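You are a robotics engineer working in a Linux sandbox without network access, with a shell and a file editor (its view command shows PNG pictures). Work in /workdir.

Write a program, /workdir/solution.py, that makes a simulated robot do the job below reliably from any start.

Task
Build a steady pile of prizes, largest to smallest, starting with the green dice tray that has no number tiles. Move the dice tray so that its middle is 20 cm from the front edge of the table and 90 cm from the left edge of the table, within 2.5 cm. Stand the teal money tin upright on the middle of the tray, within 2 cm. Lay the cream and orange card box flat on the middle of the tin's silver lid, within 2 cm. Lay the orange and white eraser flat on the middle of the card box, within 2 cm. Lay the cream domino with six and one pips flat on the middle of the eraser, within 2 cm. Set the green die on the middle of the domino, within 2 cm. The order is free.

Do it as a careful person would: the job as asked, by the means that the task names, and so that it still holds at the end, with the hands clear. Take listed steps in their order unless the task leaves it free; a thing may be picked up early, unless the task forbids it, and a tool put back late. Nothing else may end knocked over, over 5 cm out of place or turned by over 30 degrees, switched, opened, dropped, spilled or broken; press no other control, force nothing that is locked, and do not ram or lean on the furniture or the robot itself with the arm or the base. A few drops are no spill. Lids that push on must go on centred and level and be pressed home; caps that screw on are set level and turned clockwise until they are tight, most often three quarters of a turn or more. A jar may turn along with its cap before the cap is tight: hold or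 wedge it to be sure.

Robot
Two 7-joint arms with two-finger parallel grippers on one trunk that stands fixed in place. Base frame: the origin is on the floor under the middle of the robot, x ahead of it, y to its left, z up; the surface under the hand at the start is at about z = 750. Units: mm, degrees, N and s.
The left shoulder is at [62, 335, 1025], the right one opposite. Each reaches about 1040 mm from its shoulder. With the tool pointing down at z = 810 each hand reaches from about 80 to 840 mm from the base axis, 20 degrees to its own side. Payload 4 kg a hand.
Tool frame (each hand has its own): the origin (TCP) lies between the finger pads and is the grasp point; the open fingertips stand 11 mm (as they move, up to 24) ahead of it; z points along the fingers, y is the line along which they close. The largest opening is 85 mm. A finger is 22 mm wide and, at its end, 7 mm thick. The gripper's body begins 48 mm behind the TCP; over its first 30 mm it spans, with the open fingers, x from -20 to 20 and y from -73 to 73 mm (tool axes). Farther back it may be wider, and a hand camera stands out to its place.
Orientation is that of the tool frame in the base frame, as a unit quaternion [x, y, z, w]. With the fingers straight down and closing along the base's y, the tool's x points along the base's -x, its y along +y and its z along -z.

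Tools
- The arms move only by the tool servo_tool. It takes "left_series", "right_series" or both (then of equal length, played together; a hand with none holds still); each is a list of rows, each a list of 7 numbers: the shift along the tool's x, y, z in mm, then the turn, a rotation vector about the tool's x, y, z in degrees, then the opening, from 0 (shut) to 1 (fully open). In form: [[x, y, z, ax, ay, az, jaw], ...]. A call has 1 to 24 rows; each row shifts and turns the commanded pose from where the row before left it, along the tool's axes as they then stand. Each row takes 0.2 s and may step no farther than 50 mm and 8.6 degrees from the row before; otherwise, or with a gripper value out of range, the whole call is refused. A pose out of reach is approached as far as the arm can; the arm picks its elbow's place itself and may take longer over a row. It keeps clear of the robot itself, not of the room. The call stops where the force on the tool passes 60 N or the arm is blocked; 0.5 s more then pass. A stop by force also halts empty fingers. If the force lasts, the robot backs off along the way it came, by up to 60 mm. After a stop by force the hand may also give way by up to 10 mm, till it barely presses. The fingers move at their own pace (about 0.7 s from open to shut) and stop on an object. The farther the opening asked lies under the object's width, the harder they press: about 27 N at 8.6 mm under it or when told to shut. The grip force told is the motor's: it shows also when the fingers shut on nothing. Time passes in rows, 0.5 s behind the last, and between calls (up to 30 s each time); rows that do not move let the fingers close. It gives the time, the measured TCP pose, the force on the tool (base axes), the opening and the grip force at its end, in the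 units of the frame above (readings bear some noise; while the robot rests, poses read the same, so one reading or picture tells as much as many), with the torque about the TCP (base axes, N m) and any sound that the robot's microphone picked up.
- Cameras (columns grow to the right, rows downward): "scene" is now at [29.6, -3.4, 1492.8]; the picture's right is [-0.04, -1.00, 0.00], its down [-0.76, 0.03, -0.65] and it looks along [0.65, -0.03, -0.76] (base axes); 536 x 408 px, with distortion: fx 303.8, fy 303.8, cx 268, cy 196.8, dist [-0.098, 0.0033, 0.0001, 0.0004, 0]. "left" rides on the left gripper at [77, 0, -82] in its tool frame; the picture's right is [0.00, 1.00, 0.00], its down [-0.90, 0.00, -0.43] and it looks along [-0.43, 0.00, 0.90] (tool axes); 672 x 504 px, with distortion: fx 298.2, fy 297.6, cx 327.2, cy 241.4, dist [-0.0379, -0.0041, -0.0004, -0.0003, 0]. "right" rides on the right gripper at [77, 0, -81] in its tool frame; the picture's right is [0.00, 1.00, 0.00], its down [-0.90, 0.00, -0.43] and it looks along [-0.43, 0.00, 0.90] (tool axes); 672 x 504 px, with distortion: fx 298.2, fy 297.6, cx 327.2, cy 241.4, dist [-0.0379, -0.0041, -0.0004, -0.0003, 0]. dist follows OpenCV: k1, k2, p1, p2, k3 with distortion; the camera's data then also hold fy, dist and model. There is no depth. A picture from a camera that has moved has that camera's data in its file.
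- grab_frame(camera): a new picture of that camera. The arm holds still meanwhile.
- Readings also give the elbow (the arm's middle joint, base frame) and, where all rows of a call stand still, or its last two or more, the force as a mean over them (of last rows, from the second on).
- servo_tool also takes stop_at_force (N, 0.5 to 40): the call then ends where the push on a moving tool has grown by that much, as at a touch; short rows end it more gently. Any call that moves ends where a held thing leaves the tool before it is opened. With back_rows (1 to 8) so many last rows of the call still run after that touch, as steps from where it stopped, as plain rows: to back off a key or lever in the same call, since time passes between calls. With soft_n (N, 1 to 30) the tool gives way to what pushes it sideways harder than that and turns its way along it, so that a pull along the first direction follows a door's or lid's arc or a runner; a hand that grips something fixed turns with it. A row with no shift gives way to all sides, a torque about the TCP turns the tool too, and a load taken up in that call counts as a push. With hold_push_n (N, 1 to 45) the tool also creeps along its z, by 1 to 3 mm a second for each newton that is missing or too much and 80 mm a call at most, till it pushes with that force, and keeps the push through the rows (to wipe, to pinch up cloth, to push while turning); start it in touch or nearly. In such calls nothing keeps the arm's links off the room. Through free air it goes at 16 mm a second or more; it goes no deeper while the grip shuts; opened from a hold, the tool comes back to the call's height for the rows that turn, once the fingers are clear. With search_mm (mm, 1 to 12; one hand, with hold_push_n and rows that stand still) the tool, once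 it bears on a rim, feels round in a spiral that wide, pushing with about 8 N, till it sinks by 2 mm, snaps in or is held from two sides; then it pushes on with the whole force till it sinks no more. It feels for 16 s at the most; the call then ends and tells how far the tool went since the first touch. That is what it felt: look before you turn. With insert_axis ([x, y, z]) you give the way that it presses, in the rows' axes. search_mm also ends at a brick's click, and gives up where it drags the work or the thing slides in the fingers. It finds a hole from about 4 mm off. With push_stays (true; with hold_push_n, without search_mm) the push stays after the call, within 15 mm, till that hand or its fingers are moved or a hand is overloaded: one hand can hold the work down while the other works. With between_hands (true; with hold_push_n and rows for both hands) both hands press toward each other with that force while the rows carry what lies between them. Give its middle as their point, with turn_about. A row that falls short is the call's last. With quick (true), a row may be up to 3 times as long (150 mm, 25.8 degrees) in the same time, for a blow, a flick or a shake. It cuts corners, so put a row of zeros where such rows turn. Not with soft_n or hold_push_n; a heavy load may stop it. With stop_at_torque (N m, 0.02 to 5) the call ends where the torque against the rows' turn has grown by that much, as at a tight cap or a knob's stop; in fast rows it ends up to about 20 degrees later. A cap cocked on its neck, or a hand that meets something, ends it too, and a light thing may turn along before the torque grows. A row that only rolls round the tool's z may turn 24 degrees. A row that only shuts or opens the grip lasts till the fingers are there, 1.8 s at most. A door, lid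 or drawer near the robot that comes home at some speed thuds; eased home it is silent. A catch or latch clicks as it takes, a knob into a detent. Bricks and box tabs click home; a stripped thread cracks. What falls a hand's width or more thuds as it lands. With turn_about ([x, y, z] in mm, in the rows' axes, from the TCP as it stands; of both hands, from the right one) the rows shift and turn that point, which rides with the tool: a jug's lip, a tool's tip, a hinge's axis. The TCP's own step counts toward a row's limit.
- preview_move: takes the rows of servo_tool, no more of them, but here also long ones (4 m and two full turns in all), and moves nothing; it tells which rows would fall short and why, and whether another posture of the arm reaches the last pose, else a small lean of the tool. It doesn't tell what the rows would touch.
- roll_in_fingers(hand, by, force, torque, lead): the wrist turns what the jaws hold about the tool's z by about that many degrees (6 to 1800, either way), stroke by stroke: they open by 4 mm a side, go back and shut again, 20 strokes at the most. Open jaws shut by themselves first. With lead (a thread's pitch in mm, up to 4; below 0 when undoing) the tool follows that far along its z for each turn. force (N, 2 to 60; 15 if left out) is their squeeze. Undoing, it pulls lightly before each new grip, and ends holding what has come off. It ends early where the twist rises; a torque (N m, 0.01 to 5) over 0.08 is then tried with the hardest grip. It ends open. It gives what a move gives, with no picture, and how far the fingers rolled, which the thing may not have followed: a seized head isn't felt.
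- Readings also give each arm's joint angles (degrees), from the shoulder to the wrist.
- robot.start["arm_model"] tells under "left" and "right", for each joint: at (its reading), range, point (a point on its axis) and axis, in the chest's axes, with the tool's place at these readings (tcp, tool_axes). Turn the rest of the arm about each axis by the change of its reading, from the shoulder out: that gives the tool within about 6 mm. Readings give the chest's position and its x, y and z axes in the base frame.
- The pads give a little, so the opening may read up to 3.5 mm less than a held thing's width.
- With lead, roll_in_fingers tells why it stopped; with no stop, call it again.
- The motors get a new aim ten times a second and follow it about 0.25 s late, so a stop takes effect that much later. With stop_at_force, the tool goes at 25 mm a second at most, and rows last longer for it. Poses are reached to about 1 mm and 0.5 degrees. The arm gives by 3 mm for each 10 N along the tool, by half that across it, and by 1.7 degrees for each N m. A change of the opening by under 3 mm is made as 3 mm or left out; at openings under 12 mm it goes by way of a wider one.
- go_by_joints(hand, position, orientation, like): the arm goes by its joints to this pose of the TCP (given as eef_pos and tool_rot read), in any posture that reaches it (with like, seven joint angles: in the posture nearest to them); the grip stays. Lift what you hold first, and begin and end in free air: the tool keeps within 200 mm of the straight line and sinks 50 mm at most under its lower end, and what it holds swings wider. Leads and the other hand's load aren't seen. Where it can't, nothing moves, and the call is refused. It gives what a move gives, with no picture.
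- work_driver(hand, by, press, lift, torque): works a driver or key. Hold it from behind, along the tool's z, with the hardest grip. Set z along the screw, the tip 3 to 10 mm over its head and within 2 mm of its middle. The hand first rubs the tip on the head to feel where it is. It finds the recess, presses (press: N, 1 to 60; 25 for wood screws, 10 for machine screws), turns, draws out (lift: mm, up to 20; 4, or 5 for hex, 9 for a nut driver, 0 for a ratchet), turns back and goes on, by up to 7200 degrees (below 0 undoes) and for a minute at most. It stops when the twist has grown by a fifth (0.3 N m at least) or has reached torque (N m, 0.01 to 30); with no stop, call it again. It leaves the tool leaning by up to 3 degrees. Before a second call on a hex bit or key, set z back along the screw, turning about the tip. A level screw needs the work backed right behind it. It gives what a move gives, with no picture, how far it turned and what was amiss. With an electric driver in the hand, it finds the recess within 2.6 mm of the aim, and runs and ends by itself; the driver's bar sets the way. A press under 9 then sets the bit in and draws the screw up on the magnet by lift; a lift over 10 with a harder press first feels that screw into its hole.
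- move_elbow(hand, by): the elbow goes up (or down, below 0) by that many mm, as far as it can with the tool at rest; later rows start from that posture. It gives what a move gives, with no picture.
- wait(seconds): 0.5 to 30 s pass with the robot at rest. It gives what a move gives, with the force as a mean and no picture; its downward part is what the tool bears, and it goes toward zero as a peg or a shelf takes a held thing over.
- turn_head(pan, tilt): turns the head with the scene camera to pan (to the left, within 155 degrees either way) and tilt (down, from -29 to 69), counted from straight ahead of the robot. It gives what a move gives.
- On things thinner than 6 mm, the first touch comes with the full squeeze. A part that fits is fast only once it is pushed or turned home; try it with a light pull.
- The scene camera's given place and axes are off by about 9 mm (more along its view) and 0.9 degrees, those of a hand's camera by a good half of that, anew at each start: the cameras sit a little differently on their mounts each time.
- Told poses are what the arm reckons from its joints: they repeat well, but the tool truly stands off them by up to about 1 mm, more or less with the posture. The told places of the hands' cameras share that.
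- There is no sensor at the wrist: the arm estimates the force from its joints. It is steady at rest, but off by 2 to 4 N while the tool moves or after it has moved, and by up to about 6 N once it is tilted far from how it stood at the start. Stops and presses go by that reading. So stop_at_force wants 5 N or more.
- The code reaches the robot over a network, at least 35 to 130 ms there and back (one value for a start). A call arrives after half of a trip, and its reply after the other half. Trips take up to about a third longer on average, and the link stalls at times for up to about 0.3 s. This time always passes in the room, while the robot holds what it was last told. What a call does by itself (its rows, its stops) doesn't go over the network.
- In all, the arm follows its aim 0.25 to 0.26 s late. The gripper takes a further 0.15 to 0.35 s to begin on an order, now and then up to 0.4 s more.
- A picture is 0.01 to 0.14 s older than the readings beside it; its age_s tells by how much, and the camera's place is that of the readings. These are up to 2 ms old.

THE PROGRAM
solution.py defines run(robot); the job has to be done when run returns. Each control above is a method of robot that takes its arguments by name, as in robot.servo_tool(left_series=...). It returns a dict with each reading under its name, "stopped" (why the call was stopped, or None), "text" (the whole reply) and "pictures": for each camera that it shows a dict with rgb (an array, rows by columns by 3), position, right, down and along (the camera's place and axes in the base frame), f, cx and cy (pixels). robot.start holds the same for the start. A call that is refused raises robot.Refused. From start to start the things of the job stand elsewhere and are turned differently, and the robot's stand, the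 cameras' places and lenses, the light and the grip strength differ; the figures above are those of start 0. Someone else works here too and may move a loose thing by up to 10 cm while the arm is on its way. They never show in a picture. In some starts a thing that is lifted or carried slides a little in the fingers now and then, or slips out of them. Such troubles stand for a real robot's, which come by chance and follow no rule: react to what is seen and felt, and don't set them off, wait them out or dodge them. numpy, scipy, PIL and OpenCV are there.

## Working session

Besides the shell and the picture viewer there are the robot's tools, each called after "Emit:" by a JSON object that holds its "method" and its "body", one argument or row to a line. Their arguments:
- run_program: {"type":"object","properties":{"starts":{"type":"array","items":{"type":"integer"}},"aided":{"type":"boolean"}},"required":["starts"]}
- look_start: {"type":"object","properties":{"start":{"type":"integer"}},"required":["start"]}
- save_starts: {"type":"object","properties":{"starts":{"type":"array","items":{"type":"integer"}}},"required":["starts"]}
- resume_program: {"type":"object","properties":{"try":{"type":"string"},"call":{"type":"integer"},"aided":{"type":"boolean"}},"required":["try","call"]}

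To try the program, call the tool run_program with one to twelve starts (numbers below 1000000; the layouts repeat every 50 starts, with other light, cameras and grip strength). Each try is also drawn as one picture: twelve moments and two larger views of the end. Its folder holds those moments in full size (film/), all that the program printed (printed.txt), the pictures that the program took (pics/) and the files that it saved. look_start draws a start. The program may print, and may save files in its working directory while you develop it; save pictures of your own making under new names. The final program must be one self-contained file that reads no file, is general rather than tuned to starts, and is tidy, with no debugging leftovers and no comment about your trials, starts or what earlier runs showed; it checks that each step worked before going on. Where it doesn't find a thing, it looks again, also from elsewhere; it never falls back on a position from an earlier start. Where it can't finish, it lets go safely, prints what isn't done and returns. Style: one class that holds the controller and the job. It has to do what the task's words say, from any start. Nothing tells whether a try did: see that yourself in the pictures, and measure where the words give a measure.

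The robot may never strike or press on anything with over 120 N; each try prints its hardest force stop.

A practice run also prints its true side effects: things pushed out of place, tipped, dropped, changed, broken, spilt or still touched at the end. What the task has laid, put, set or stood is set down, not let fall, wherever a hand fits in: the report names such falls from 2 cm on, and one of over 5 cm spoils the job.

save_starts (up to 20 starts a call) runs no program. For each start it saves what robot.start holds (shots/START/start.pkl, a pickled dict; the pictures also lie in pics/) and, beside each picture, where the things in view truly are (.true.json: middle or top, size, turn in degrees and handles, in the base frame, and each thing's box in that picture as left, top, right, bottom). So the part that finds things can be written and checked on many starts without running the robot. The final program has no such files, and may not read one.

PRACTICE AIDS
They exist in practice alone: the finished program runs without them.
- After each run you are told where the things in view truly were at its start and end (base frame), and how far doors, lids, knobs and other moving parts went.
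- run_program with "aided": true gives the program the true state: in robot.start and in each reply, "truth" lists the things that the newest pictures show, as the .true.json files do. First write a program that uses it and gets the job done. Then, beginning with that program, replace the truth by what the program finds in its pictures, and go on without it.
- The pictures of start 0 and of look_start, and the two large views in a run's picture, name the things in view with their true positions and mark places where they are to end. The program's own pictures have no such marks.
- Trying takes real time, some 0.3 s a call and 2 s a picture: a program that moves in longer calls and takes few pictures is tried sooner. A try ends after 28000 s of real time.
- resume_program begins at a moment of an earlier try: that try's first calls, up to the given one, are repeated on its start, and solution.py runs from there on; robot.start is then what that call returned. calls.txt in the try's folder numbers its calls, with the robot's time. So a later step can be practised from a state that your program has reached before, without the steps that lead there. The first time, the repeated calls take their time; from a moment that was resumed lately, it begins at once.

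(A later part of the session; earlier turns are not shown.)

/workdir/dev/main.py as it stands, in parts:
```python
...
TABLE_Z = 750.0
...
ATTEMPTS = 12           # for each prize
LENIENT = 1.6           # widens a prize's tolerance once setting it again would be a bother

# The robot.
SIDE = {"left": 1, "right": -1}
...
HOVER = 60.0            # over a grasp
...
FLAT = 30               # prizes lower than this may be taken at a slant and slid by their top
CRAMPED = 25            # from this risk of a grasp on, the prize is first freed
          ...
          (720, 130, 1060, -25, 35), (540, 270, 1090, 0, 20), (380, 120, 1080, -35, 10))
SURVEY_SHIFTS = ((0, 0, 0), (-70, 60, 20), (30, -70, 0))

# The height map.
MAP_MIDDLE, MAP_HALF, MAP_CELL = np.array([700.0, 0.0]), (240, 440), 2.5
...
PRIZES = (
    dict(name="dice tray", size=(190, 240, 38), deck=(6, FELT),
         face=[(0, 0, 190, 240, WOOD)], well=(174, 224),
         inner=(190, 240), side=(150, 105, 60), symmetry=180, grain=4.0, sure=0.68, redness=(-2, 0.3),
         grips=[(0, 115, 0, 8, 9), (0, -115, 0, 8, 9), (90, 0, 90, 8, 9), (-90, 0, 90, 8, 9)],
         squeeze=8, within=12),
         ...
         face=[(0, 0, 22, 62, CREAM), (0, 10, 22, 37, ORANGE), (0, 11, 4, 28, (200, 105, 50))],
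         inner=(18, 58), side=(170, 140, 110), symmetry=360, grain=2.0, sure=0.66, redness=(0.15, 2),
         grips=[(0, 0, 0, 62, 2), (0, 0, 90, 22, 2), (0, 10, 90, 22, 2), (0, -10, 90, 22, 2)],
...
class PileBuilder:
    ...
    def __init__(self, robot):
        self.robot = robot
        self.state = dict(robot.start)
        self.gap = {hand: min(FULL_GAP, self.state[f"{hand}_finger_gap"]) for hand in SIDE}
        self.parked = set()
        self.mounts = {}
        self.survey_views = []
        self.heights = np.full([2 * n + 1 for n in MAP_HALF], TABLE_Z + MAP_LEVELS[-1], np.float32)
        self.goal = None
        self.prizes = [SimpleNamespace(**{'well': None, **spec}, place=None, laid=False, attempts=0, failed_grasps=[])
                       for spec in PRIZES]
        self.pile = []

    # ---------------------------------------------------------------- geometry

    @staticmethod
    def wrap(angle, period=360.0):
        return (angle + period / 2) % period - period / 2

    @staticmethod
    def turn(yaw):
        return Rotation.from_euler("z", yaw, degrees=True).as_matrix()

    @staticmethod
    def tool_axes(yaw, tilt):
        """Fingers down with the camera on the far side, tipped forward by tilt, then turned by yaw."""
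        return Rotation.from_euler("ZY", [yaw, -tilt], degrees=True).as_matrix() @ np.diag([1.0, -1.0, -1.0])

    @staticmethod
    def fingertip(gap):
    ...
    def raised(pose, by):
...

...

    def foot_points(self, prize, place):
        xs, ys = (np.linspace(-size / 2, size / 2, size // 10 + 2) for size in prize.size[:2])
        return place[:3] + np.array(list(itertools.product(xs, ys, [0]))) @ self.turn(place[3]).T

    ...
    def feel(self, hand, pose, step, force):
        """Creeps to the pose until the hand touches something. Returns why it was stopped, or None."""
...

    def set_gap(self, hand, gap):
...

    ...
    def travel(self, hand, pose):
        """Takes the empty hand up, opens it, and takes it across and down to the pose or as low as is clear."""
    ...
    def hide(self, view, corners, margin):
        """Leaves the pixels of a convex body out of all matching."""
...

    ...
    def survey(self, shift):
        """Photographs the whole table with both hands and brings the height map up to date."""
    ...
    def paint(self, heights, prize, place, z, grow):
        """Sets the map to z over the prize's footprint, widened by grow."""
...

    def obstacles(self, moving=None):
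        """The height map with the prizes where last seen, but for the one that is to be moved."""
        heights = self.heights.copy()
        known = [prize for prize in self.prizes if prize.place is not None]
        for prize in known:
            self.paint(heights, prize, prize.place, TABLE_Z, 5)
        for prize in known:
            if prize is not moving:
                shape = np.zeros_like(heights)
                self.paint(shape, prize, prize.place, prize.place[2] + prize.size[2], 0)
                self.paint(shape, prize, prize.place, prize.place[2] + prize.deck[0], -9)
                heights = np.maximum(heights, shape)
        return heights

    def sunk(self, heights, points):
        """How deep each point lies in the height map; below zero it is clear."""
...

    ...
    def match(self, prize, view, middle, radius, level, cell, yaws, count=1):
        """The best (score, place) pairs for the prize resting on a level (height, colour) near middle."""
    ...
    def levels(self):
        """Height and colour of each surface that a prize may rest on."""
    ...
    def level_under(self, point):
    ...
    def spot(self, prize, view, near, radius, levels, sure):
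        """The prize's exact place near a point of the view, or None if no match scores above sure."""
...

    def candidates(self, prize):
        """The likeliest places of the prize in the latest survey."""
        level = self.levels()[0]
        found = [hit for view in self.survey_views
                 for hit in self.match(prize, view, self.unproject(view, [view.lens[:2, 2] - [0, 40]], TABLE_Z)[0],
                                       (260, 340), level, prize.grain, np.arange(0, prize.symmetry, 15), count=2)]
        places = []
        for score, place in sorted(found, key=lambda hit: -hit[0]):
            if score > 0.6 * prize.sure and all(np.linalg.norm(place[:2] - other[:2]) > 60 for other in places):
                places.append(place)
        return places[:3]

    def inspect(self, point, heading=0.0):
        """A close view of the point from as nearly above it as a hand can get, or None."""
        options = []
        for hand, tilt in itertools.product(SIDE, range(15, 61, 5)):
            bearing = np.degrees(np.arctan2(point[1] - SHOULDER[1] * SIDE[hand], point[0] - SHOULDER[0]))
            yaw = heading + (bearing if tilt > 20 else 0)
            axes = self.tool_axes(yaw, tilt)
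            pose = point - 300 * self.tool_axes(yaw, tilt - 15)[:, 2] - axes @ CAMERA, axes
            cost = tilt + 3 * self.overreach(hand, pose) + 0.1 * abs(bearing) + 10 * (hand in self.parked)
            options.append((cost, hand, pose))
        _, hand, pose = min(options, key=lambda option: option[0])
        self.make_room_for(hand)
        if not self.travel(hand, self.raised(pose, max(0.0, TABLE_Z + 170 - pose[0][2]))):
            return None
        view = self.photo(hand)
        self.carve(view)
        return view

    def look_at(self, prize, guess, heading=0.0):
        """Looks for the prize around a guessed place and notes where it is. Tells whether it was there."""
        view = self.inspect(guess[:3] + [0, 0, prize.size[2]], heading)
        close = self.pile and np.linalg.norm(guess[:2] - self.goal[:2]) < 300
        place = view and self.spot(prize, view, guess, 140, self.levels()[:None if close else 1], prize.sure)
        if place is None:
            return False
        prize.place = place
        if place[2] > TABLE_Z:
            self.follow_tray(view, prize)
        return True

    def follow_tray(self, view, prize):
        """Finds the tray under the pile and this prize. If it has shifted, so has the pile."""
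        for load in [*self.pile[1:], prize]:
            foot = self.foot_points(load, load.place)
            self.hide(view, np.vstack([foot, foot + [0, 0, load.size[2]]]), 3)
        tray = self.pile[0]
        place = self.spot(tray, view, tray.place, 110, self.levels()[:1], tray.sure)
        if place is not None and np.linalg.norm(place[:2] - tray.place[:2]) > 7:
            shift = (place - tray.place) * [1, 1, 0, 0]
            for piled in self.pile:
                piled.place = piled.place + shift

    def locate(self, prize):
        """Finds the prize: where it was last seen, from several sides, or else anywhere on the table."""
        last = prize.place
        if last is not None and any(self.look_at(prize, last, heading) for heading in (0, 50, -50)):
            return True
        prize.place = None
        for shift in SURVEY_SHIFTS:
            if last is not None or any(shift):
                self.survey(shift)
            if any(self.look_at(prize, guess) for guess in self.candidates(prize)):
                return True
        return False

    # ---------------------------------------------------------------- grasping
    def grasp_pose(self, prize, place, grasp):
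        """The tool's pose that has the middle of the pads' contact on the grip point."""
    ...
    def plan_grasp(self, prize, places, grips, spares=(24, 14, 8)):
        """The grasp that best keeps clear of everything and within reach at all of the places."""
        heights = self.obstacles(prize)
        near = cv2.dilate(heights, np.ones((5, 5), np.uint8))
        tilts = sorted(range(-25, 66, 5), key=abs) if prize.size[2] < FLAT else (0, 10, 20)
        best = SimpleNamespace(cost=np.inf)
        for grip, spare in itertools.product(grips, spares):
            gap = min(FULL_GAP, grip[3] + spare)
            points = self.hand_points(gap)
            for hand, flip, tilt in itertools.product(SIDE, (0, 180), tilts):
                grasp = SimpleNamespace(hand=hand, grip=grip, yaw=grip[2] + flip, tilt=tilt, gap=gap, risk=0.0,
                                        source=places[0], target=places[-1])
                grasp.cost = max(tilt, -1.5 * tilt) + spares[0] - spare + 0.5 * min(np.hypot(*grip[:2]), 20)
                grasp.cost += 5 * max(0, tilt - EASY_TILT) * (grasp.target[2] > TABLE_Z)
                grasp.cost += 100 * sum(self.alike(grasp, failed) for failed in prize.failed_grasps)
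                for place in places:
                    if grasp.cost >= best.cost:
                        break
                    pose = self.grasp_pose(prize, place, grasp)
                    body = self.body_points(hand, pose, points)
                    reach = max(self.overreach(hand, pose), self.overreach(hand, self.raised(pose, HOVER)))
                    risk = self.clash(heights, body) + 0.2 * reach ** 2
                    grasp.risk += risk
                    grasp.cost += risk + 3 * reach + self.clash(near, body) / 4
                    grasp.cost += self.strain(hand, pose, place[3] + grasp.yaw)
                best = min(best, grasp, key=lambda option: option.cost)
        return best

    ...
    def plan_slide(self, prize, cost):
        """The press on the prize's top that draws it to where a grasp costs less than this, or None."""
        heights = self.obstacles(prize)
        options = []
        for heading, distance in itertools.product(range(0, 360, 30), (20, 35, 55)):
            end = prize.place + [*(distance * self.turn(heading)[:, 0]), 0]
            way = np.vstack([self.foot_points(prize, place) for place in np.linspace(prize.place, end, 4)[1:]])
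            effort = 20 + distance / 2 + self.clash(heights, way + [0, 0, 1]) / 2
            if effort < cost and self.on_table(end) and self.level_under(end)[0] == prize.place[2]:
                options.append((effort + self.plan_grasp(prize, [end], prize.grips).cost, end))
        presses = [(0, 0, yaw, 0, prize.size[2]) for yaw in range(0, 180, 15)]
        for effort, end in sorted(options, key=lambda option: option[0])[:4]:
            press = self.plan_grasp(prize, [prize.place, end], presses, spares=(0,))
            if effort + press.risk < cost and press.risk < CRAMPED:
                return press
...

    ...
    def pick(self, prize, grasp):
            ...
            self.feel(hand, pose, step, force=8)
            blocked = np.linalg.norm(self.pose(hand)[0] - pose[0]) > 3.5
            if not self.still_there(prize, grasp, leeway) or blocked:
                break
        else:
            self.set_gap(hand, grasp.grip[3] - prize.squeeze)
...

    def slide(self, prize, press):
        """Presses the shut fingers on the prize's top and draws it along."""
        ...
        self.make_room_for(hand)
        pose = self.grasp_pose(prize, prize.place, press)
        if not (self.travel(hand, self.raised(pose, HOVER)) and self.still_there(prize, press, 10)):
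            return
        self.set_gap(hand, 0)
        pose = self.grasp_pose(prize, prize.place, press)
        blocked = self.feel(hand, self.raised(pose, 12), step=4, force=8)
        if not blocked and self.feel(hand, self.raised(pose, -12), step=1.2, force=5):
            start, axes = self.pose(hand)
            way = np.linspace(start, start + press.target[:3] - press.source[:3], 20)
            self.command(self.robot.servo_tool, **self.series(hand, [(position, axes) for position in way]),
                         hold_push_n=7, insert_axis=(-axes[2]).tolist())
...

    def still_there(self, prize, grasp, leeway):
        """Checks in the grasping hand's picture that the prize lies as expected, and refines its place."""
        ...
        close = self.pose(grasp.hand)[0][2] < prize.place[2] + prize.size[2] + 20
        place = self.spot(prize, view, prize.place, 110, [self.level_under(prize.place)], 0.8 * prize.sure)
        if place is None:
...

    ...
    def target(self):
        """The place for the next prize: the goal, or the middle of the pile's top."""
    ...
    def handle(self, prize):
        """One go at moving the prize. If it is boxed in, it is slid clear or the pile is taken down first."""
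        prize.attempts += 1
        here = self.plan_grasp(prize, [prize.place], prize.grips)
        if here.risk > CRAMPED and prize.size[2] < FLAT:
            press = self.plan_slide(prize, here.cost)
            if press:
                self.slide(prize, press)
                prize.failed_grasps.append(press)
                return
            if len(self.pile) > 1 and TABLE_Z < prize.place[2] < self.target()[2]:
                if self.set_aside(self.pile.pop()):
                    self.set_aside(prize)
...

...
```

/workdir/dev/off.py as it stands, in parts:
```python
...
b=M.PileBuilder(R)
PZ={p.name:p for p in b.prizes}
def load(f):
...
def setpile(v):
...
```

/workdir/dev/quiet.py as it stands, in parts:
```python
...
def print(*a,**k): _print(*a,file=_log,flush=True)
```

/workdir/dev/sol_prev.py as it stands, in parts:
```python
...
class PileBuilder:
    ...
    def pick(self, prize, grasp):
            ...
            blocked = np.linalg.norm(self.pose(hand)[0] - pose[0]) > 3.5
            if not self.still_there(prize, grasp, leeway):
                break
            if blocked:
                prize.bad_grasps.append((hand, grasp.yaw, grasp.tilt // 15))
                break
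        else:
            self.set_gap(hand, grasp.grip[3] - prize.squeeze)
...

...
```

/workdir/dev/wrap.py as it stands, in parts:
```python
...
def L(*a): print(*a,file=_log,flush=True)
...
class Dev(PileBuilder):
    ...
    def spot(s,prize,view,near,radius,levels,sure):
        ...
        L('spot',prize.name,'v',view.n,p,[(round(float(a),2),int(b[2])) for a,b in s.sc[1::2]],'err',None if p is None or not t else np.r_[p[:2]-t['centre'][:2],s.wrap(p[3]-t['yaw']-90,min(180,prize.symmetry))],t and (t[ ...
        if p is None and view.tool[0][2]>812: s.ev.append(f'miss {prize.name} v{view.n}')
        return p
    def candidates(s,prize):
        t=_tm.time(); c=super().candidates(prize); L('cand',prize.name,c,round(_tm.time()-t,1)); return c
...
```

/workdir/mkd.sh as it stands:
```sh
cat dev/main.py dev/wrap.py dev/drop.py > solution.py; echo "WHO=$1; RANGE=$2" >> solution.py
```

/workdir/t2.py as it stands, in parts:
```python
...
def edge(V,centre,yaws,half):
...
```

```bash
cd /workdir; cat > t28.py <<'E'
import re,glob,pickle,collections,numpy as np
S=collections.defaultdict(list); U=[]
for f in sorted(glob.glob('runs/01[4-9]*/log.txt')+glob.glob('runs/02*/log.txt')):
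    z=None
    for l in open(f):
        if l.startswith('  cmd'):
            m=re.search(r'\[\s*([-\d.]+)\s+([-\d.]+)\s+([-\d.]+)\s*\] F',l); z=float(m[3]) if m else z
        if not l.startswith('spot'): continue
        m=re.match(r'spot (.*) v (\d+) (None|\[[^\]]*\]) (\[.*\]) err (None|\[[^\]]*\]) \((\[.*\]), (\d+)\)',l)
        if not m: continue
        name,n,p,sc,err,c,tilt=m.groups(); sc=eval(sc); c=eval(c); tilt=int(tilt)
        h={'dice tray':38,'money tin':90,'card box':20,'eraser':12,'domino':8,'green die':16}[name]
        foot=c[2]-h/2 if name!='money tin' else c[2]-88
        stage='far' if z-c[2]>130 else 'mid' if z-c[2]>28 else 'close'
        if 10<tilt<170 and name!='green die':
            if p!='None' and stage=='far': U.append((f[5:-8],n,name,tilt,sc,err,c))
            continue
        s=[a for a,b in sc if abs(b-foot)<3.5]
        if s and p!='None': S[name,stage,'table' if foot<753 else 'felt' if foot<760 else 'pile'].append(s[0])
for k in sorted(S): v=np.sort(S[k]); print(k,len(v),v[:4],np.median(v))
for u in U: print(u)
E
timeout 100 python3 t28.py
```

```text
('card box', 'close', 'pile') 4 [0.65 0.66 0.67 0.67] 0.665
('card box', 'close', 'table') 57 [0.72 0.72 0.72 0.74] 0.76
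('card box', 'far', 'pile') 109 [0.64 0.65 0.66 0.66] 0.69
('card box', 'far', 'table') 58 [0.8  0.81 0.81 0.82] 0.84
('card box', 'mid', 'pile') 11 [0.64 0.64 0.64 0.65] 0.65
('card box', 'mid', 'table') 114 [0.71 0.72 0.73 0.73] 0.8
('dice tray', 'close', 'table') 53 [0.6  0.6  0.62 0.63] 0.67
('dice tray', 'far', 'table') 257 [0.68 0.7  0.7  0.7 ] 0.81
('dice tray', 'mid', 'table') 110 [0.63 0.64 0.67 0.67] 0.75
('domino', 'close', 'felt') 1 [0.55] 0.55
('domino', 'close', 'table') 53 [0.75 0.76 0.78 0.79] 0.84
('domino', 'far', 'felt') 23 [0.58 0.59 0.69 0.73] 0.79
('domino', 'far', 'pile') 52 [0.66 0.67 0.68 0.69] 0.75
('domino', 'far', 'table') 58 [0.82 0.83 0.84 0.85] 0.895
('domino', 'mid', 'felt') 20 [0.49 0.56 0.6  0.6 ] 0.685
('domino', 'mid', 'table') 117 [0.75 0.79 0.81 0.81] 0.89
('eraser', 'close', 'felt') 5 [0.55 0.56 0.56 0.56] 0.56
('eraser', 'close', 'table') 64 [0.61 0.62 0.66 0.68] 0.865
('eraser', 'far', 'felt') 22 [0.85 0.86 0.86 0.86] 0.87
('eraser', 'far', 'pile') 66 [0.9  0.91 0.91 0.92] 0.94
('eraser', 'far', 'table') 86 [0.87 0.87 0.87 0.88] 0.93
('eraser', 'mid', 'felt') 35 [0.57 0.57 0.57 0.69] 0.81
('eraser', 'mid', 'table') 149 [0.61 0.65 0.66 0.67] 0.91
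('green die', 'close', 'table') 40 [0.64 0.65 0.66 0.67] 0.75
('green die', 'far', 'felt') 4 [0.48 0.6  0.62 0.64] 0.61
('green die', 'far', 'pile') 38 [0.47 0.49 0.52 0.55] 0.65
('green die', 'far', 'table') 40 [0.72 0.72 0.72 0.73] 0.78
('green die', 'mid', 'felt') 3 [0.47 0.5  0.51] 0.5
('green die', 'mid', 'table') 80 [0.68 0.69 0.7  0.72] 0.79
('money tin', 'close', 'table') 52 [0.52 0.53 0.53 0.54] 0.59
('money tin', 'far', 'felt') 58 [0.4  0.41 0.42 0.42] 0.44
('money tin', 'far', 'table') 52 [0.75 0.77 0.77 0.77] 0.84
('money tin', 'mid', 'table') 104 [0.62 0.63 0.63 0.64] 0.74
('020_start217', '35', 'eraser', 90, [(0.49, 750), (0.66, 756), (0.58, 846), (0.7, 866)], '[ 1.8  0.1 -2. ]', [634.0, -8.0, 767.0])
('023_start217', '30', 'card box', 27, [(0.58, 750), (0.46, 756), (0.47, 846)], '[11.3  1.4  1. ]', [699.0, -25.0, 779.0])
```

```bash
cd /workdir; grep -h "^spot money tin" runs/022*/log.txt | grep " 756\. " | sed -e 's/  */ /g' | cut -c1-160 | head -14; grep -h "^spot green die" runs/02[12]*/log.txt | grep " 886\. " | sed -e 's/  */ /g' | cut -c1-190;  grep "^spot domino" runs/0{17,2[0-3]}*/log.txt | grep " 756\. " | sed -e 's/  */ /g' | cut -c1-190 | grep "0\.5[0-9], 756" | head
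```

```text
spot money tin v 22 [619. -49.5 756. 0. ] [(0.45, 750), (0.87, 756)] err [2. 0.5 0. ] ([617.0, -50.0, 841.0], 0)
spot money tin v 22 [619.8 44.8 756. 0. ] [(0.44, 750), (0.83, 756)] err [ 2.8 -0.2 0. ] ([617.0, 45.0, 841.0], 0)
spot money tin v 28 [619.8 45.7 756. 0. ] [(0.44, 750), (0.84, 756)] err [2.8 0.7 0. ] ([617.0, 45.0, 841.0], 0)
spot money tin v 33 [619.8 44.8 756. 0. ] [(0.44, 750), (0.84, 756)] err [ 2.8 -0.2 0. ] ([617.0, 45.0, 841.0], 0)
spot money tin v 22 [567.5 -48.2 756. 0. ] [(0.43, 750), (0.85, 756)] err [ 0.5 -0.2 0. ] ([567.0, -48.0, 841.0], 0)
spot money tin v 22 [571.5 -48.7 756. 0. ] [(0.4, 750), (0.84, 756)] err [ 0.5 -0.7 0. ] ([571.0, -48.0, 841.0], 0)
spot money tin v 22 [570.2 2.7 756. 0. ] [(0.45, 750), (0.85, 756)] err [0.2 1.7 0. ] ([570.0, 1.0, 841.0], 0)
spot money tin v 22 [515.2 53.2 756. 0. ] [(0.44, 750), (0.82, 756)] err [-0.8 -0.8 0. ] ([516.0, 54.0, 841.0], 0)
spot money tin v 22 [567.5 -49.8 756. 0. ] [(0.45, 750), (0.87, 756)] err [0.5 2.2 0. ] ([567.0, -52.0, 841.0], 0)
spot money tin v 22 [519. -0.3 756. 0. ] [(0.43, 750), (0.83, 756)] err [ 1. -0.3 0. ] ([518.0, 0.0, 841.0], 0)
spot money tin v 22 [567.3 46.2 756. 0. ] [(0.42, 750), (0.84, 756)] err [-0.7 -1.8 0. ] ([568.0, 48.0, 841.0], 0)
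spot money tin v 22 [569.3 -1.5 756. 0. ] [(0.45, 750), (0.87, 756)] err [ 0.3 -0.5 0. ] ([569.0, -1.0, 841.0], 0)
spot money tin v 22 [515.8 48.7 756. 0. ] [(0.43, 750), (0.85, 756)] err [ 0.8 -0.3 0. ] ([515.0, 49.0, 841.0], 0)
spot money tin v 22 [512.2 49.8 756. 0. ] [(0.42, 750), (0.84, 756)] err [-0.8 -1.2 0. ] ([513.0, 51.0, 841.0], 0)
spot green die v 60 [523.5 45.8 886. 1. ] [(0.17, 750), (0.15, 756), (0.7, 846), (0.73, 866), (0.72, 878), (0.69, 886)] err [ 0.5 -2.2 0. ] ([523.0, 48.0, 894.0], 0)
spot green die v 45 [515. -3.7 886. 1. ] [(0.18, 750), (0.1, 756), (0.64, 846), (0.6, 866), (0.59, 878), (0.57, 886)] err [ 1. -0.7 0. ] ([514.0, -3.0, 894.0], 0)
spot green die v 42 [623. -48.8 886. -1. ] [(0.19, 750), (0.17, 756), (0.67, 846), (0.7, 866), (0.71, 878), (0.71, 886)] err [1. 0.2 0. ] ([622.0, -49.0, 894.0], 0)
spot green die v 61 [622. 42.7 886. -2. ] [(0.19, 750), (0.16, 756), (0.64, 846), (0.62, 866), (0.63, 878), (0.63, 886)] err [ 2. -0.3 -2. ] ([620.0, 43.0, 894.0], 0)
spot green die v 47 [568.2 -49.3 886. -1. ] [(0.19, 750), (0.16, 756), (0.71, 846), (0.69, 866), (0.68, 878), (0.66, 886)] err [ 1.2 -0.3 -2. ] ([567.0, -49.0, 894.0], 0)
spot green die v 42 [572.3 -48. 886. 1. ] [(0.19, 750), (0.17, 756), (0.66, 846), (0.64, 866), (0.63, 878), (0.62, 886)] err [ 1.3 -1. 1. ] ([571.0, -47.0, 894.0], 0)
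spot green die v 42 [572.2 5.5 886. -1. ] [(0.18, 750), (0.18, 756), (0.66, 846), (0.66, 866), (0.67, 878), (0.66, 886)] err [ 1.2 1.5 -1. ] ([571.0, 4.0, 894.0], 0)
spot green die v 42 [514.7 52.3 886. 0. ] [(0.18, 750), (0.1, 756), (0.7, 846), (0.68, 866), (0.67, 878), (0.65, 886)] err [-0.3 -0.7 1. ] ([515.0, 53.0, 894.0], 0)
spot green die v 42 [566.5 -46. 886. -1. ] [(0.18, 750), (0.16, 756), (0.68, 846), (0.7, 866), (0.7, 878), (0.69, 886)] err [ 0.5 2. -1. ] ([566.0, -48.0, 894.0], 0)
spot green die v 42 [519.7 -1.3 886. 0. ] [(0.2, 750), (0.13, 756), (0.7, 846), (0.7, 866), (0.7, 878), (0.68, 886)] err [ 0.7 -0.3 -1. ] ([519.0, -1.0, 894.0], 0)
spot green die v 47 [565.7 45.3 886. 0. ] [(0.18, 750), (0.16, 756), (0.7, 846), (0.73, 866), (0.73, 878), (0.71, 886)] err [ 0.7 -1.7 1. ] ([565.0, 47.0, 894.0], 0)
spot green die v 51 [565.8 -1.2 886. -2. ] [(0.17, 750), (0.18, 756), (0.68, 846), (0.72, 866), (0.74, 878), (0.74, 886)] err [-0.2 -1.2 -1. ] ([566.0, 0.0, 894.0], 0)
spot green die v 47 [517.8 44.2 886. 0. ] [(0.18, 750), (0.17, 756), (0.66, 846), (0.66, 866), (0.67, 878), (0.66, 886)] err [ 0.8 0.2 -1. ] ([517.0, 44.0, 894.0], 0)
spot green die v 45 [509.3 49.5 886. -1. ] [(0.18, 750), (0.13, 756), (0.64, 846), (0.65, 866), (0.66, 878), (0.65, 886)] err [-0.7 -1.5 -2. ] ([510.0, 51.0, 894.0], 0)
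runs/017_start220/log.txt:spot domino v 131 [577.4 131.7 756. 82. ] [(0.55, 756)] err [-0.6 -0.3 0. ] ([578.0, 132.0, 760.0], 0)
runs/023_start211/log.txt:spot domino v 67 [574.2 73.2 756. 352. ] [(0.58, 756)] err [-1.8 -0.8 0. ] ([576.0, 74.0, 760.0], 0)
runs/023_start211/log.txt:spot domino v 71 [576.2 72.2 756. 353. ] [(0.56, 756)] err [ 0.2 -1.8 1. ] ([576.0, 74.0, 760.0], 0)
runs/023_start211/log.txt:spot domino v 94 [574.2 73.2 756. 351. ] [(0.59, 756)] err [-1.8 -0.8 -1. ] ([576.0, 74.0, 760.0], 0)
```

```bash
cd /workdir; cat > t29.py <<'E'
import sys; sys.path.insert(0,'dev')
from off import *
def on_edge(prize):
    width, length, height = prize.size
    face = [(x, y, height, size_y, colour) for x, y, size_x, size_y, colour in prize.face if size_x == width]
    return N(**{**vars(prize), "size": (height, length, width), "face": face, "inner": None})
for r,ns,name in (('023_start200',(28,),'card box'),('023_start217',(28,),'card box'),('023_start214',(28,),'card box'),('023_start217',(60,61,62,63),'domino'),('020_start217',(33,39),'eraser'),('017_start220',(133,148,165),'eraser'),('023_start211',(67,),'domino'),('017_start200',(55,),'eraser')):
  for n in ns:
    try: v=load(f'runs/{r}/v{n:03d}.pkl')
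    except Exception as e: print(e); continue
    t=v.T.get(name)
    if not t: print(r,n,'no truth'); continue
    setpile(v); p=PZ[name]
    for q in b.pile[1:]:
        foot=b.foot_points(q,q.place); b.hide(v,np.vstack([foot,foot+[0,0,q.size[2]]]),3)
    print(r,n,name,t['tilt'],t['centre'],b.pile[0].place)
    for sh in (p,on_edge(p)):
      out=[]
      for lev in b.levels()[:2]:
        hits=b.match(sh,v,np.array(t['centre'],float)+[20,-20,0],140,lev,p.grain,np.arange(0,p.symmetry,10),count=3)
        out.append([(round(float(s),2),np.r_[pl[:2]-t['centre'][:2],b.wrap(pl[3]-t['yaw']-90,180)].round().astype(int).tolist()) for s,pl in hits])
      print('    ',out)
E
timeout 550 python3 t29.py
```

```text
023_start200 28 card box 47 [641.0, -131.0, 788.0] [617.3 -50.3 750.    0. ]
     [[(0.46, [0, -5, -80]), (0.3, [-70, -88, 0]), (0.29, [48, 52, -20])], [(0.38, [5, 5, -10]), (0.2, [-68, -85, 0]), (0.2, [-52, -12, -90])]]
     [[(0.4, [-12, 2, 0]), (0.25, [30, -20, -90]), (0.21, [30, 22, -70])], [(0.3, [8, 15, -90]), (0.28, [-42, 18, 20]), (0.26, [-88, 100, 0])]]
023_start217 28 card box 27 [699.0, -25.0, 779.0] [565.8  50.5 750.    0. ]
     [[(0.6, [10, 0, 0]), (0.32, [-60, -18, -80]), (0.23, [-58, 82, 10])], [(0.39, [-15, 12, -90]), (0.14, [-32, -45, 70]), (0.13, [-58, 78, 10])]]
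     [[(0.58, [-8, -20, -90]), (0.3, [-8, 22, -90]), (0.22, [-62, -28, -90])], [(0.22, [-120, -35, -90]), (0.18, [-12, -18, -90]), (0.11, [-78, -32, -90])]]
023_start214 28 card box 122 [460.0, -50.0, 790.0] [421.3  49.7 750.    0. ]
     [[(0.44, [32, -8, -7]), (0.31, [-25, -22, 43]), (0.27, [-102, -80, -27])], [(0.35, [-5, -2, 3]), (0.2, [-85, -65, -27]), (0.17, [52, 10, 23])]]
     [[(0.59, [10, 2, -87]), (0.27, [112, 108, 3]), (0.22, [-32, -8, -87])], [(0.3, [-98, 60, 3]), (0.27, [-95, 115, 3]), (0.25, [-10, 2, 73])]]
023_start217 60 domino 90 [609.0, 69.0, 768.0] [565.8  50.5 750.    0. ]
     [[(0.16, [22, 88, -79]), (0.14, [-120, 92, -9]), (0.13, [34, 56, -89])], [(0.17, [5, -6, 21]), (0.14, [-118, 92, -19]), (0.14, [-1, 31, -9])]]
     [[(0.16, [-98, 50, 61]), (0.11, [40, 80, 21]), (0.1, [-2, -114, 81])], [(0.34, [8, 2, 1]), (0.28, [-8, 94, -89]), (0.26, [-72, 94, -89])]]
023_start217 61 domino 90 [609.0, 69.0, 768.0] [565.8  50.5 750.    0. ]
     [[(0.17, [30, 90, -79]), (0.16, [5, -134, 1]), (0.14, [-104, 86, -79])], [(0.19, [4, -130, 11]), (0.17, [0, 22, -9]), (0.13, [-120, 92, -9])]]
     [[(0.16, [30, 94, 81]), (0.12, [32, -118, 81]), (0.1, [-100, 26, -79])], [(0.49, [2, 22, 1]), (0.26, [-84, 94, -89]), (0.25, [5, -8, 1])]]
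023_start217 62 domino 90 [609.0, 69.0, 768.0] [565.8  50.5 750.    0. ]
     [[(0.17, [30, 88, -79]), (0.15, [34, -66, -89]), (0.14, [-103, 86, -79])], [(0.18, [0, 22, -9]), (0.13, [-120, 92, -19]), (0.11, [-120, -128, 51])]]
     [[(0.21, [32, -60, -89]), (0.16, [30, 94, 81]), (0.13, [-24, -148, -89])], [(0.49, [2, 22, 1]), (0.27, [5, -8, 1]), (0.26, [0, 94, -89])]]
023_start217 63 domino 90 [609.0, 69.0, 768.0] [565.8  50.5 750.    0. ]
     [[(0.16, [30, 90, -79]), (0.14, [-104, 88, -79]), (0.12, [-2, 90, 81])], [(0.18, [0, 24, -9]), (0.12, [-120, 94, -9]), (0.12, [-1, -125, -29])]]
     [[(0.14, [50, -94, 1]), (0.14, [30, 94, 81]), (0.11, [-110, 94, 81])], [(0.47, [2, 22, 1]), (0.25, [5, -8, 1]), (0.25, [-84, 94, -89])]]
020_start217 33 eraser 90 [634.0, -8.0, 767.0] [567.3  51.7 750.    0. ]
     [[(0.51, [0, 0, -1]), (0.32, [108, -160, -71]), (0.3, [44, -128, 59])], [(0.7, [0, 0, -1]), (0.26, [112, -128, 59]), (0.25, [84, 90, 49])]]
     [[(0.49, [2, 0, -1]), (0.32, [0, -60, 89]), (0.26, [-38, -60, 89])], [(0.72, [2, 0, -1]), (0.26, [-22, -56, 89]), (0.24, [26, 120, -1])]]
020_start217 39 eraser 90 [711.0, -166.0, 761.0] [567.3  51.7 750.    0. ]
     [[(0.68, [2, 0, 2]), (0.4, [12, -38, 42]), (0.37, [72, -154, -58])], [(0.45, [2, 0, 2]), (0.33, [-82, 106, 42]), (0.32, [-120, 108, -48])]]
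     [[(0.84, [2, 0, 2]), (0.42, [4, -40, 12]), (0.27, [2, 38, 2])], [(0.28, [2, 0, 2]), (0.21, [-96, 104, -78]), (0.17, [-52, 120, 2])]]
017_start220 133 eraser 90 [570.0, 44.0, 767.0] [514.7  49.7 750.    0. ]
     [[(0.39, [34, 86, 88]), (0.34, [156, -114, 8]), (0.33, [156, -152, -12])], [(0.35, [26, 74, 48]), (0.27, [-22, -104, 8]), (0.26, [-60, -102, 8])]]
     [[(0.38, [36, 102, -2]), (0.36, [24, -12, -12]), (0.32, [152, -112, -12])], [(0.33, [-98, 72, 78]), (0.31, [-12, 72, 8]), (0.26, [-100, -52, 68])]]
017_start220 148 eraser 90 [570.0, 44.0, 767.0] [514.7  49.7 750.    0. ]
     [[(0.55, [12, -104, 8]), (0.55, [-6, 2, 8]), (0.51, [16, 84, 78])], [(0.47, [-2, 2, 8]), (0.46, [18, 74, 48]), (0.46, [16, -102, 8])]]
     [[(0.39, [0, 2, -12]), (0.36, [142, -138, -62]), (0.32, [18, -102, -2])], [(0.4, [4, 2, -12]), (0.33, [-36, -118, -22]), (0.29, [24, 98, -32])]]
017_start220 165 eraser 90 [570.0, 44.0, 767.0] [514.7  49.7 750.    0. ]
     [[(0.62, [-6, -2, 8]), (0.36, [160, -116, 8]), (0.35, [36, 82, 78])], [(0.77, [-4, 0, -2]), (0.33, [34, 78, 78]), (0.27, [16, -84, 78])]]
     [[(0.51, [0, 0, -2]), (0.33, [154, -150, 8]), (0.33, [-14, -112, 88])], [(0.78, [0, -2, -2]), (0.26, [-22, 76, 88]), (0.25, [-14, -40, -42])]]
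023_start211 67 domino 0 [576.0, 74.0, 760.0] [513.3   1.7 750.    0. ]
     [[(0.44, [-6, 1, -2]), (0.17, [11, 32, -82]), (0.16, [-7, -29, 8])], [(0.55, [-2, 0, -2]), (0.11, [-120, 46, -32]), (0.11, [12, -32, -82])]]
     [[(0.23, [-2, -2, -2]), (0.13, [20, 31, 18]), (0.12, [-61, -152, -22])], [(0.6, [-1, -2, 8]), (0.25, [23, -100, 8]), (0.23, [23, -130, 8])]]
017_start200 55 eraser 0 [685.0, -55.0, 762.0] [616.  -50.3 750.    0. ]
     [[(0.74, [2, 0, -2]), (0.35, [-118, -110, -2]), (0.32, [146, -2, -22])], [(0.86, [0, 0, -2]), (0.41, [-118, -108, -22]), (0.33, [-106, 118, 48])]]
     [[(0.44, [4, 0, -2]), (0.35, [24, 102, -2]), (0.29, [2, -116, 88])], [(0.52, [-4, 0, -2]), (0.33, [-116, -106, 88]), (0.28, [-108, 114, 88])]]
```

```bash
cd /workdir; cat > p1.py <<'E'
import re
s=open('dev/main_v4.py').read()
def rep(a,b):
    global s
    assert s.count(a)==1,(s.count(a),a)
    s=s.replace(a,b)
rep('''SURVEY_SHIFTS = ((0, 0, 0), (-70, 60, 20), (30, -70, 0))
''','''SURVEY_SHIFTS = ((0, 0, 0), (-70, 60, 20), (30, -70, 0))
LOOK_SHIFTS = ((0, 0), (90, 0), (-90, 0), (0, 90), (0, -90))    # round a prize's last place
''')
rep('''LENIENT = 1.6           # widens a prize's tolerance once setting it again would be a bother
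''','''LENIENT = 1.6           # widens a prize's tolerance once setting it again would be a bother
FAINT = 0.75            # share of the sure score that will do for a prize that is upset or half hidden
''')
rep("grain=2.0, sure=0.66","grain=2.0, sure=0.75")
rep('''        self.prizes = [SimpleNamespace(**{'well': None, **spec}, place=None, laid=False, attempts=0, failed_grasps=[])
                       for spec in PRIZES]
''','''        self.prizes = [SimpleNamespace(**{"well": None, **spec}, place=None, laid=False, upset=False,
                                       attempts=0, bumps=0, failed_grasps=[]) for spec in PRIZES]
''')
rep('''                self.paint(shape, prize, prize.place, prize.place[2] + prize.size[2], 0)
                self.paint(shape, prize, prize.place, prize.place[2] + prize.deck[0], -9)
''','''                self.paint(shape, prize, prize.place, prize.place[2] + self.stature(prize), 0)
                if prize.well:
                    self.paint(shape, prize, prize.place, prize.place[2] + prize.deck[0], -11)
''')
rep('''    def foot_points(self, prize, place):
''','''    @staticmethod
    def stature(prize):
        """How high the prize may stand over what it rests on."""
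        return min(prize.size[:2]) if prize.upset else prize.size[2]

    def foot_points(self, prize, place):
''')
rep('''    def candidates(self, prize):
''','''    def spot_upset(self, prize, view, near):
        """The rough place of a fallen prize that leans or stands on edge where the table was bare, or None."""
        width, length, height = prize.size
        side = [(x, y, height, size_y, colour) for x, y, size_x, size_y, colour in prize.face if size_x == width]
        on_edge = SimpleNamespace(**{**vars(prize), "size": (height, length, width), "face": side, "inner": None})
        self.hide_prizes(view, [other for other in self.prizes[1:] if other is not prize and other.place is not None])
        best = (FAINT * prize.sure, None)
        for shape, level in itertools.product((prize, on_edge), self.levels()[:2]):
            for score, place in self.match(shape, view, near, 140, level, prize.grain, np.arange(0, 360, 10), count=3):
                place[2] = self.level_under(place)[0]
                if score > best[0] and self.sunk(self.heights, place[None, :3]) <= 0:
                    best = score, place
        return best[1]

    def hide_prizes(self, view, prizes):
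        for prize in prizes:
            foot = self.foot_points(prize, prize.place)
            self.hide(view, np.vstack([foot, foot + [0, 0, self.stature(prize)]]), 3)

    def candidates(self, prize):
''')
rep("def inspect(self, point, heading=0.0):","def inspect(self, point):")
rep("yaw = heading + (bearing if tilt > 20 else 0)","yaw = bearing if tilt > 20 else 0")
rep('''    def look_at(self, prize, guess, heading=0.0):
        """Looks for the prize around a guessed place and notes where it is. Tells whether it was there."""
        view = self.inspect(guess[:3] + [0, 0, prize.size[2]], heading)
        close = self.pile and np.linalg.norm(guess[:2] - self.goal[:2]) < 300
        place = view and self.spot(prize, view, guess, 140, self.levels()[:None if close else 1], prize.sure)
        if place is None:
            return False
''','''    def look_at(self, prize, guess):
        """Looks for the prize around a guessed place and notes where it is. Tells whether it was there."""
        view = self.inspect(guess[:3] + [0, 0, prize.size[2]])
        if view is None:
            return False
        close = self.pile and np.linalg.norm(guess[:2] - self.goal[:2]) < 300
        place = self.spot(prize, view, guess, 140, self.levels()[:None if close else 1], prize.sure)
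        if place is not None:
            prize.upset = False
        elif prize.upset:
            place = self.spot_upset(prize, view, guess)
        if place is None:
            return False
''')
rep('''        for load in [*self.pile[1:], prize]:
            foot = self.foot_points(load, load.place)
            self.hide(view, np.vstack([foot, foot + [0, 0, load.size[2]]]), 3)
''','''        self.hide_prizes(view, [*self.pile[1:], prize])
''')
rep('''        """Finds the prize: where it was last seen, from several sides, or else anywhere on the table."""
        last = prize.place
        if last is not None and any(self.look_at(prize, last, heading) for heading in (0, 50, -50)):
            return True
        prize.place = None
        for shift in SURVEY_SHIFTS:
            if last is not None or any(shift):
                self.survey(shift)
            if any(self.look_at(prize, guess) for guess in self.candidates(prize)):
                return True
        return False
''','''        """Finds the prize: round its last place, else anywhere on the table, else upset by a fall."""
        nearby = [] if prize.place is None else [prize.place + [*shift, 0, 0] for shift in LOOK_SHIFTS]
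        if any(self.look_at(prize, guess) for guess in nearby):
            return True
        prize.place, prize.upset = None, False
        for shift in SURVEY_SHIFTS:
            if nearby or any(shift):
                self.survey(shift)
            if any(self.look_at(prize, guess) for guess in self.candidates(prize)):
                return True
        prize.upset = prize.size[2] < FLAT
        return any(self.look_at(prize, guess) for guess in nearby)
''')
rep('''        heights = self.obstacles(prize)
        near = cv2.dilate(heights, np.ones((5, 5), np.uint8))
''','''        heights = cv2.dilate(self.obstacles(prize), np.ones((3, 3), np.uint8), iterations=min(prize.bumps, 2))
        near = cv2.dilate(heights, np.ones((5, 5), np.uint8))
''')
rep('''        """The press on the prize's top that draws it to where a grasp costs less than this, or None."""
        heights = self.obstacles(prize)
        options = []
        for heading, distance in itertools.product(range(0, 360, 30), (20, 35, 55)):
            end = prize.place + [*(distance * self.turn(heading)[:, 0]), 0]
''','''        """The press on the prize's top that draws it to where a grasp costs less than this, or None.

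        An upset prize falls flat on the way, if it is drawn off what it leans on or across its edge.
        """
        heights = self.obstacles(prize)
        on_edge = prize.upset and self.stature(prize) < FLAT
        options = []
        for heading, distance in itertools.product(range(0, 360, 30), (20, 35, 55)):
            if on_edge and distance * abs(self.turn(heading - prize.place[3])[0, 0]) < 33:
                continue
            end = prize.place + [*(distance * self.turn(heading)[:, 0]), 0]
''')
rep('''        for effort, end in sorted(options, key=lambda option: option[0])[:4]:
            press = self.plan_grasp(prize, [prize.place, end], presses, spares=(0,))
''','''        start = prize.place + [0, 0, (self.stature(prize) - prize.size[2]) / 2, 0]
        for effort, end in sorted(options, key=lambda option: option[0])[:4]:
            press = self.plan_grasp(prize, [start, end], presses, spares=(0,))
''')
rep('''            blocked = np.linalg.norm(self.pose(hand)[0] - pose[0]) > 3.5
            if not self.still_there(prize, grasp, leeway) or blocked:
                break
''','''            if not self.still_there(prize, grasp, leeway):
                break
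            if np.linalg.norm(self.pose(hand)[0] - pose[0]) > 3.5:
                prize.bumps += 1
                break
''')
rep('''        pose = self.grasp_pose(prize, prize.place, press)
        if not (self.travel(hand, self.raised(pose, HOVER)) and self.still_there(prize, press, 10)):
            return
        self.set_gap(hand, 0)
        pose = self.grasp_pose(prize, prize.place, press)
        blocked = self.feel(hand, self.raised(pose, 12), step=4, force=8)
        if not blocked and self.feel(hand, self.raised(pose, -12), step=1.2, force=5):
            start, axes = self.pose(hand)
            way = np.linspace(start, start + press.target[:3] - press.source[:3], 20)
''','''        rise = self.stature(prize) - prize.size[2]
        if not (self.travel(hand, self.raised(self.grasp_pose(prize, prize.place, press), rise + HOVER))
                and (prize.upset or self.still_there(prize, press, 10))):
            return
        self.set_gap(hand, 0)
        pose = self.grasp_pose(prize, prize.place, press)
        blocked = self.feel(hand, self.raised(pose, rise + 12), step=4, force=8)
        if not blocked and self.feel(hand, self.raised(pose, -12), step=1.2, force=5):
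            start, axes = self.pose(hand)
            way = np.linspace(start, start + (press.target - press.source)[:3] * [1, 1, 0], 20)
''')
rep("[self.level_under(prize.place)], 0.8 * prize.sure)","[self.level_under(prize.place)], FAINT * prize.sure)")
rep('''        if place is None:
            return close
''','''        if place is None:
            return close or prize.place[2] > TABLE_Z    # the fingers or the tray's rim may hide it
''')
rep('''        """One go at moving the prize. If it is boxed in, it is slid clear or the pile is taken down first."""
        prize.attempts += 1
        here = self.plan_grasp(prize, [prize.place], prize.grips)
        if here.risk > CRAMPED and prize.size[2] < FLAT:
            press = self.plan_slide(prize, here.cost)
            if press:
                self.slide(prize, press)
                prize.failed_grasps.append(press)
                return
            if len(self.pile) > 1 and TABLE_Z < prize.place[2] < self.target()[2]:
''','''        """One go at moving the prize. If it is boxed in or upset, it is slid or the pile is taken down first."""
        prize.attempts += 1
        here = self.plan_grasp(prize, [prize.place], prize.grips)
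        if prize.upset or (here.risk > CRAMPED and prize.size[2] < FLAT):
            beside_pile = len(self.pile) > 1 and TABLE_Z < prize.place[2] < self.target()[2]
            press = not (prize.upset and beside_pile) and self.plan_slide(prize, np.inf if prize.upset else here.cost)
            if press:
                self.slide(prize, press)
                prize.failed_grasps.append(press)
                return
            if beside_pile:
''')
open('dev/main.py','w').write(s)
E
python3 p1.py && python3 - <<'E'
import cv2,numpy as np
a=np.zeros((7,7),np.float32);a[3,3]=1
for k in (0,1,2): print(cv2.dilate(a,np.ones((3,3),np.uint8),iterations=k).sum())
E
python3 - <<'E'
s=open('/workdir/dev/wrap.py').read()
s=s.replace("    def candidates(s,prize):","""    def spot_upset(s,prize,view,near):
        p=super().spot_upset(prize,view,near); L('upset',prize.name,'v',view.n,p,view.T.get(prize.name))
        if p is not None: s.ev.append(f'UPSET {prize.name} v{view.n}')
        return p
    def candidates(s,prize):""").replace("if p is None and view.tool[0][2]>812: s.ev.append(f'miss {prize.name} v{view.n}')","if p is None and view.tool[0][2]>812: s.ev.append(f'miss {prize.name} v{view.n}' if not(s.ev and (s.ev[-1].startswith('miss '+prize.name) or s.ev[-1]=='m')) else 'm')")
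open('/workdir/dev/wrap.py','w').write(s)
E
cat runs/023_start200/calls.txt | tail -5; grep -n "DROP" runs/023_*/log.txt | cut -c1-200
```

```text
1.0
9.0
25.0
288 477.4 s servo_tool
289 478.4 s wait
290 478.5 s grab_frame
291 479.8 s servo_tool
292 485.6 s go_by_joints
runs/023_start200/log.txt:94:DROP card box 75 {'name': 'card box', 'centre': [641.0, -131.0, 788.0], 'size': [68.0, 92.0, 20.0], 'yaw': -90.0, 'tilt': 47, 'foot_top_z': [756.0, 819.0]}
runs/023_start211/log.txt:97:DROP card box 60 {'name': 'card box', 'centre': [541.0, -47.0, 856.0], 'size': [68.0, 92.0, 20.0], 'yaw': -90.0, 'tilt': 0, 'foot_top_z': [846.0, 867.0]}
runs/023_start211/log.txt:195:DROP eraser 122 {'name': 'eraser', 'centre': [624.0, 36.0, 756.0], 'size': [62.0, 22.0, 12.0], 'yaw': -90.0, 'tilt': 0, 'foot_top_z': [750.0, 762.0]}
runs/023_start211/log.txt:272:DROP domino 103 {'name': 'domino', 'centre': [576.0, 74.0, 760.0], 'size': [48.0, 24.0, 8.0], 'yaw': -98.0, 'tilt': 0, 'foot_top_z': [756.0, 764.0]}
runs/023_start214/log.txt:95:DROP card box 79 {'name': 'card box', 'centre': [460.0, -50.0, 790.0], 'size': [68.0, 92.0, 20.0], 'yaw': 87.0, 'tilt': 122, 'foot_top_z': [756.0, 824.0]}
runs/023_start217/log.txt:95:DROP card box 120 {'name': 'card box', 'centre': [691.0, -25.0, 782.0], 'size': [68.0, 92.0, 20.0], 'yaw': -90.0, 'tilt': 30, 'foot_top_z': [750.0, 813.0]}
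runs/023_start217/log.txt:209:DROP eraser 117 {'name': 'eraser', 'centre': [675.0, -13.0, 756.0], 'size': [62.0, 22.0, 12.0], 'yaw': -91.0, 'tilt': 0, 'foot_top_z': [750.0, 762.0]}
runs/023_start217/log.txt:266:DROP domino 119 {'name': 'domino', 'centre': [609.0, 69.0, 768.0], 'size': [48.0, 24.0, 8.0], 'yaw': 89.0, 'tilt': 90, 'foot_top_z': [756.0, 780.0]}
runs/023_start220/log.txt:95:DROP card box 128 {'name': 'card box', 'centre': [633.0, -37.0, 784.0], 'size': [68.0, 92.0, 20.0], 'yaw': -90.0, 'tilt': 35, 'foot_top_z': [750.0, 819.0]}
runs/023_start223/log.txt:98:DROP card box 119 {'name': 'card box', 'centre': [562.0, -107.0, 798.0], 'size': [68.0, 92.0, 20.0], 'yaw': -90.0, 'tilt': 0, 'foot_top_z': [788.0, 808.0]}
```

```bash
cd /workdir; python3 - <<'E'
s=open('dev/main.py').read()
a='''                if score > best[0] and self.sunk(self.heights, place[None, :3]) <= 0:
'''
b='''                if score > best[0] and np.median(self.sunk(self.heights, self.foot_points(shape, place))) <= 0:
'''
assert a in s
open('dev/main.py','w').write(s.replace(a,b))
E
cat > t30.py <<'E'
import sys,time; sys.path.insert(0,'dev')
from off import *
for r,n,hn,name in (('023_start200',28,None,'card box'),('023_start217',28,None,'card box'),('023_start220',28,None,'card box'),('023_start223',28,None,'card box'),('023_start214',28,None,'card box'),('020_start217',39,None,'eraser')):
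    v=load(f'runs/{r}/v{n:03d}.pkl'); t=v.T[name]
    for p in b.prizes: p.place=None; p.upset=False
    setpile(v); p=PZ[name]; b.goal=b.pile[0].place.copy()
    hs=[f for f in sorted(glob.glob(f'runs/{r}/h*.npz')) if int(f[-7:-4])<=n]
    b.heights=np.load(hs[-1])['h'].astype(np.float32)
    for q in b.pile: b.paint(b.heights,q,q.place,750,5)
    pl=b.spot_upset(p,v,np.array([*t['centre'],0.])+[20,20,0,0]); print(r,pl,t['centre'],t['tilt'],b.pile[0].place)
    p.place=pl; p.upset=True
    if pl[2]>750: b.pile=b.pile[:1]; PZ['money tin'].place=None
    t0=time.time(); g=b.plan_slide(p,np.inf); print('   ',g and (g.hand,g.yaw,g.tilt,round(g.risk),g.source,g.target),round(time.time()-t0,1))
E
timeout 550 python3 t30.py
```

```text
023_start200 [ 641. -136.  756.  280.] [641.0, -131.0, 788.0] 47 [617.3 -50.3 750.    0. ]
    ('right', 105, 0, 0, array([ 641., -136.,  780.,  280.]), array([641., -81., 756., 280.])) 4.5
023_start217 [691.5  -7.5 750.  270. ] [699.0, -25.0, 779.0] 27 [565.8  50.5 750.    0. ]
    ('right', 120, 10, 0, array([691.5,  -7.5, 774. , 270. ]), array([719. , -55.1, 750. , 270. ])) 5.5
023_start220 [640.5 -34.5 750.    0. ] [633.0, -37.0, 784.0] 35 [514.7  51.  750.    0. ]
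    ('right', 30, 0, 0, array([640.5, -34.5, 774. ,   0. ]), array([670.8, -52. , 750. ,   0. ])) 1.9
023_start223 [ 569.5 -112.   756.     0. ] [562.0, -107.0, 798.0] 0 [516.   1. 750.   0.]
    None 3.7
023_start214 [470.  -47.5 756.   90. ] [460.0, -50.0, 790.0] 122 [421.3  49.7 750.    0. ]
    ('right', 315, 0, 0, array([470. , -47.5, 780. ,  90. ]), array([442.5,   0.1, 756. ,  90. ])) 3.3
020_start217 [ 713. -166.  750.    0.] [711.0, -166.0, 761.0] 90 [567.3  51.7 750.    0. ]
    ('right', 15, 0, 0, array([ 713., -166.,  755.,    0.]), array([ 678., -166.,  750.,    0.])) 0.6
```

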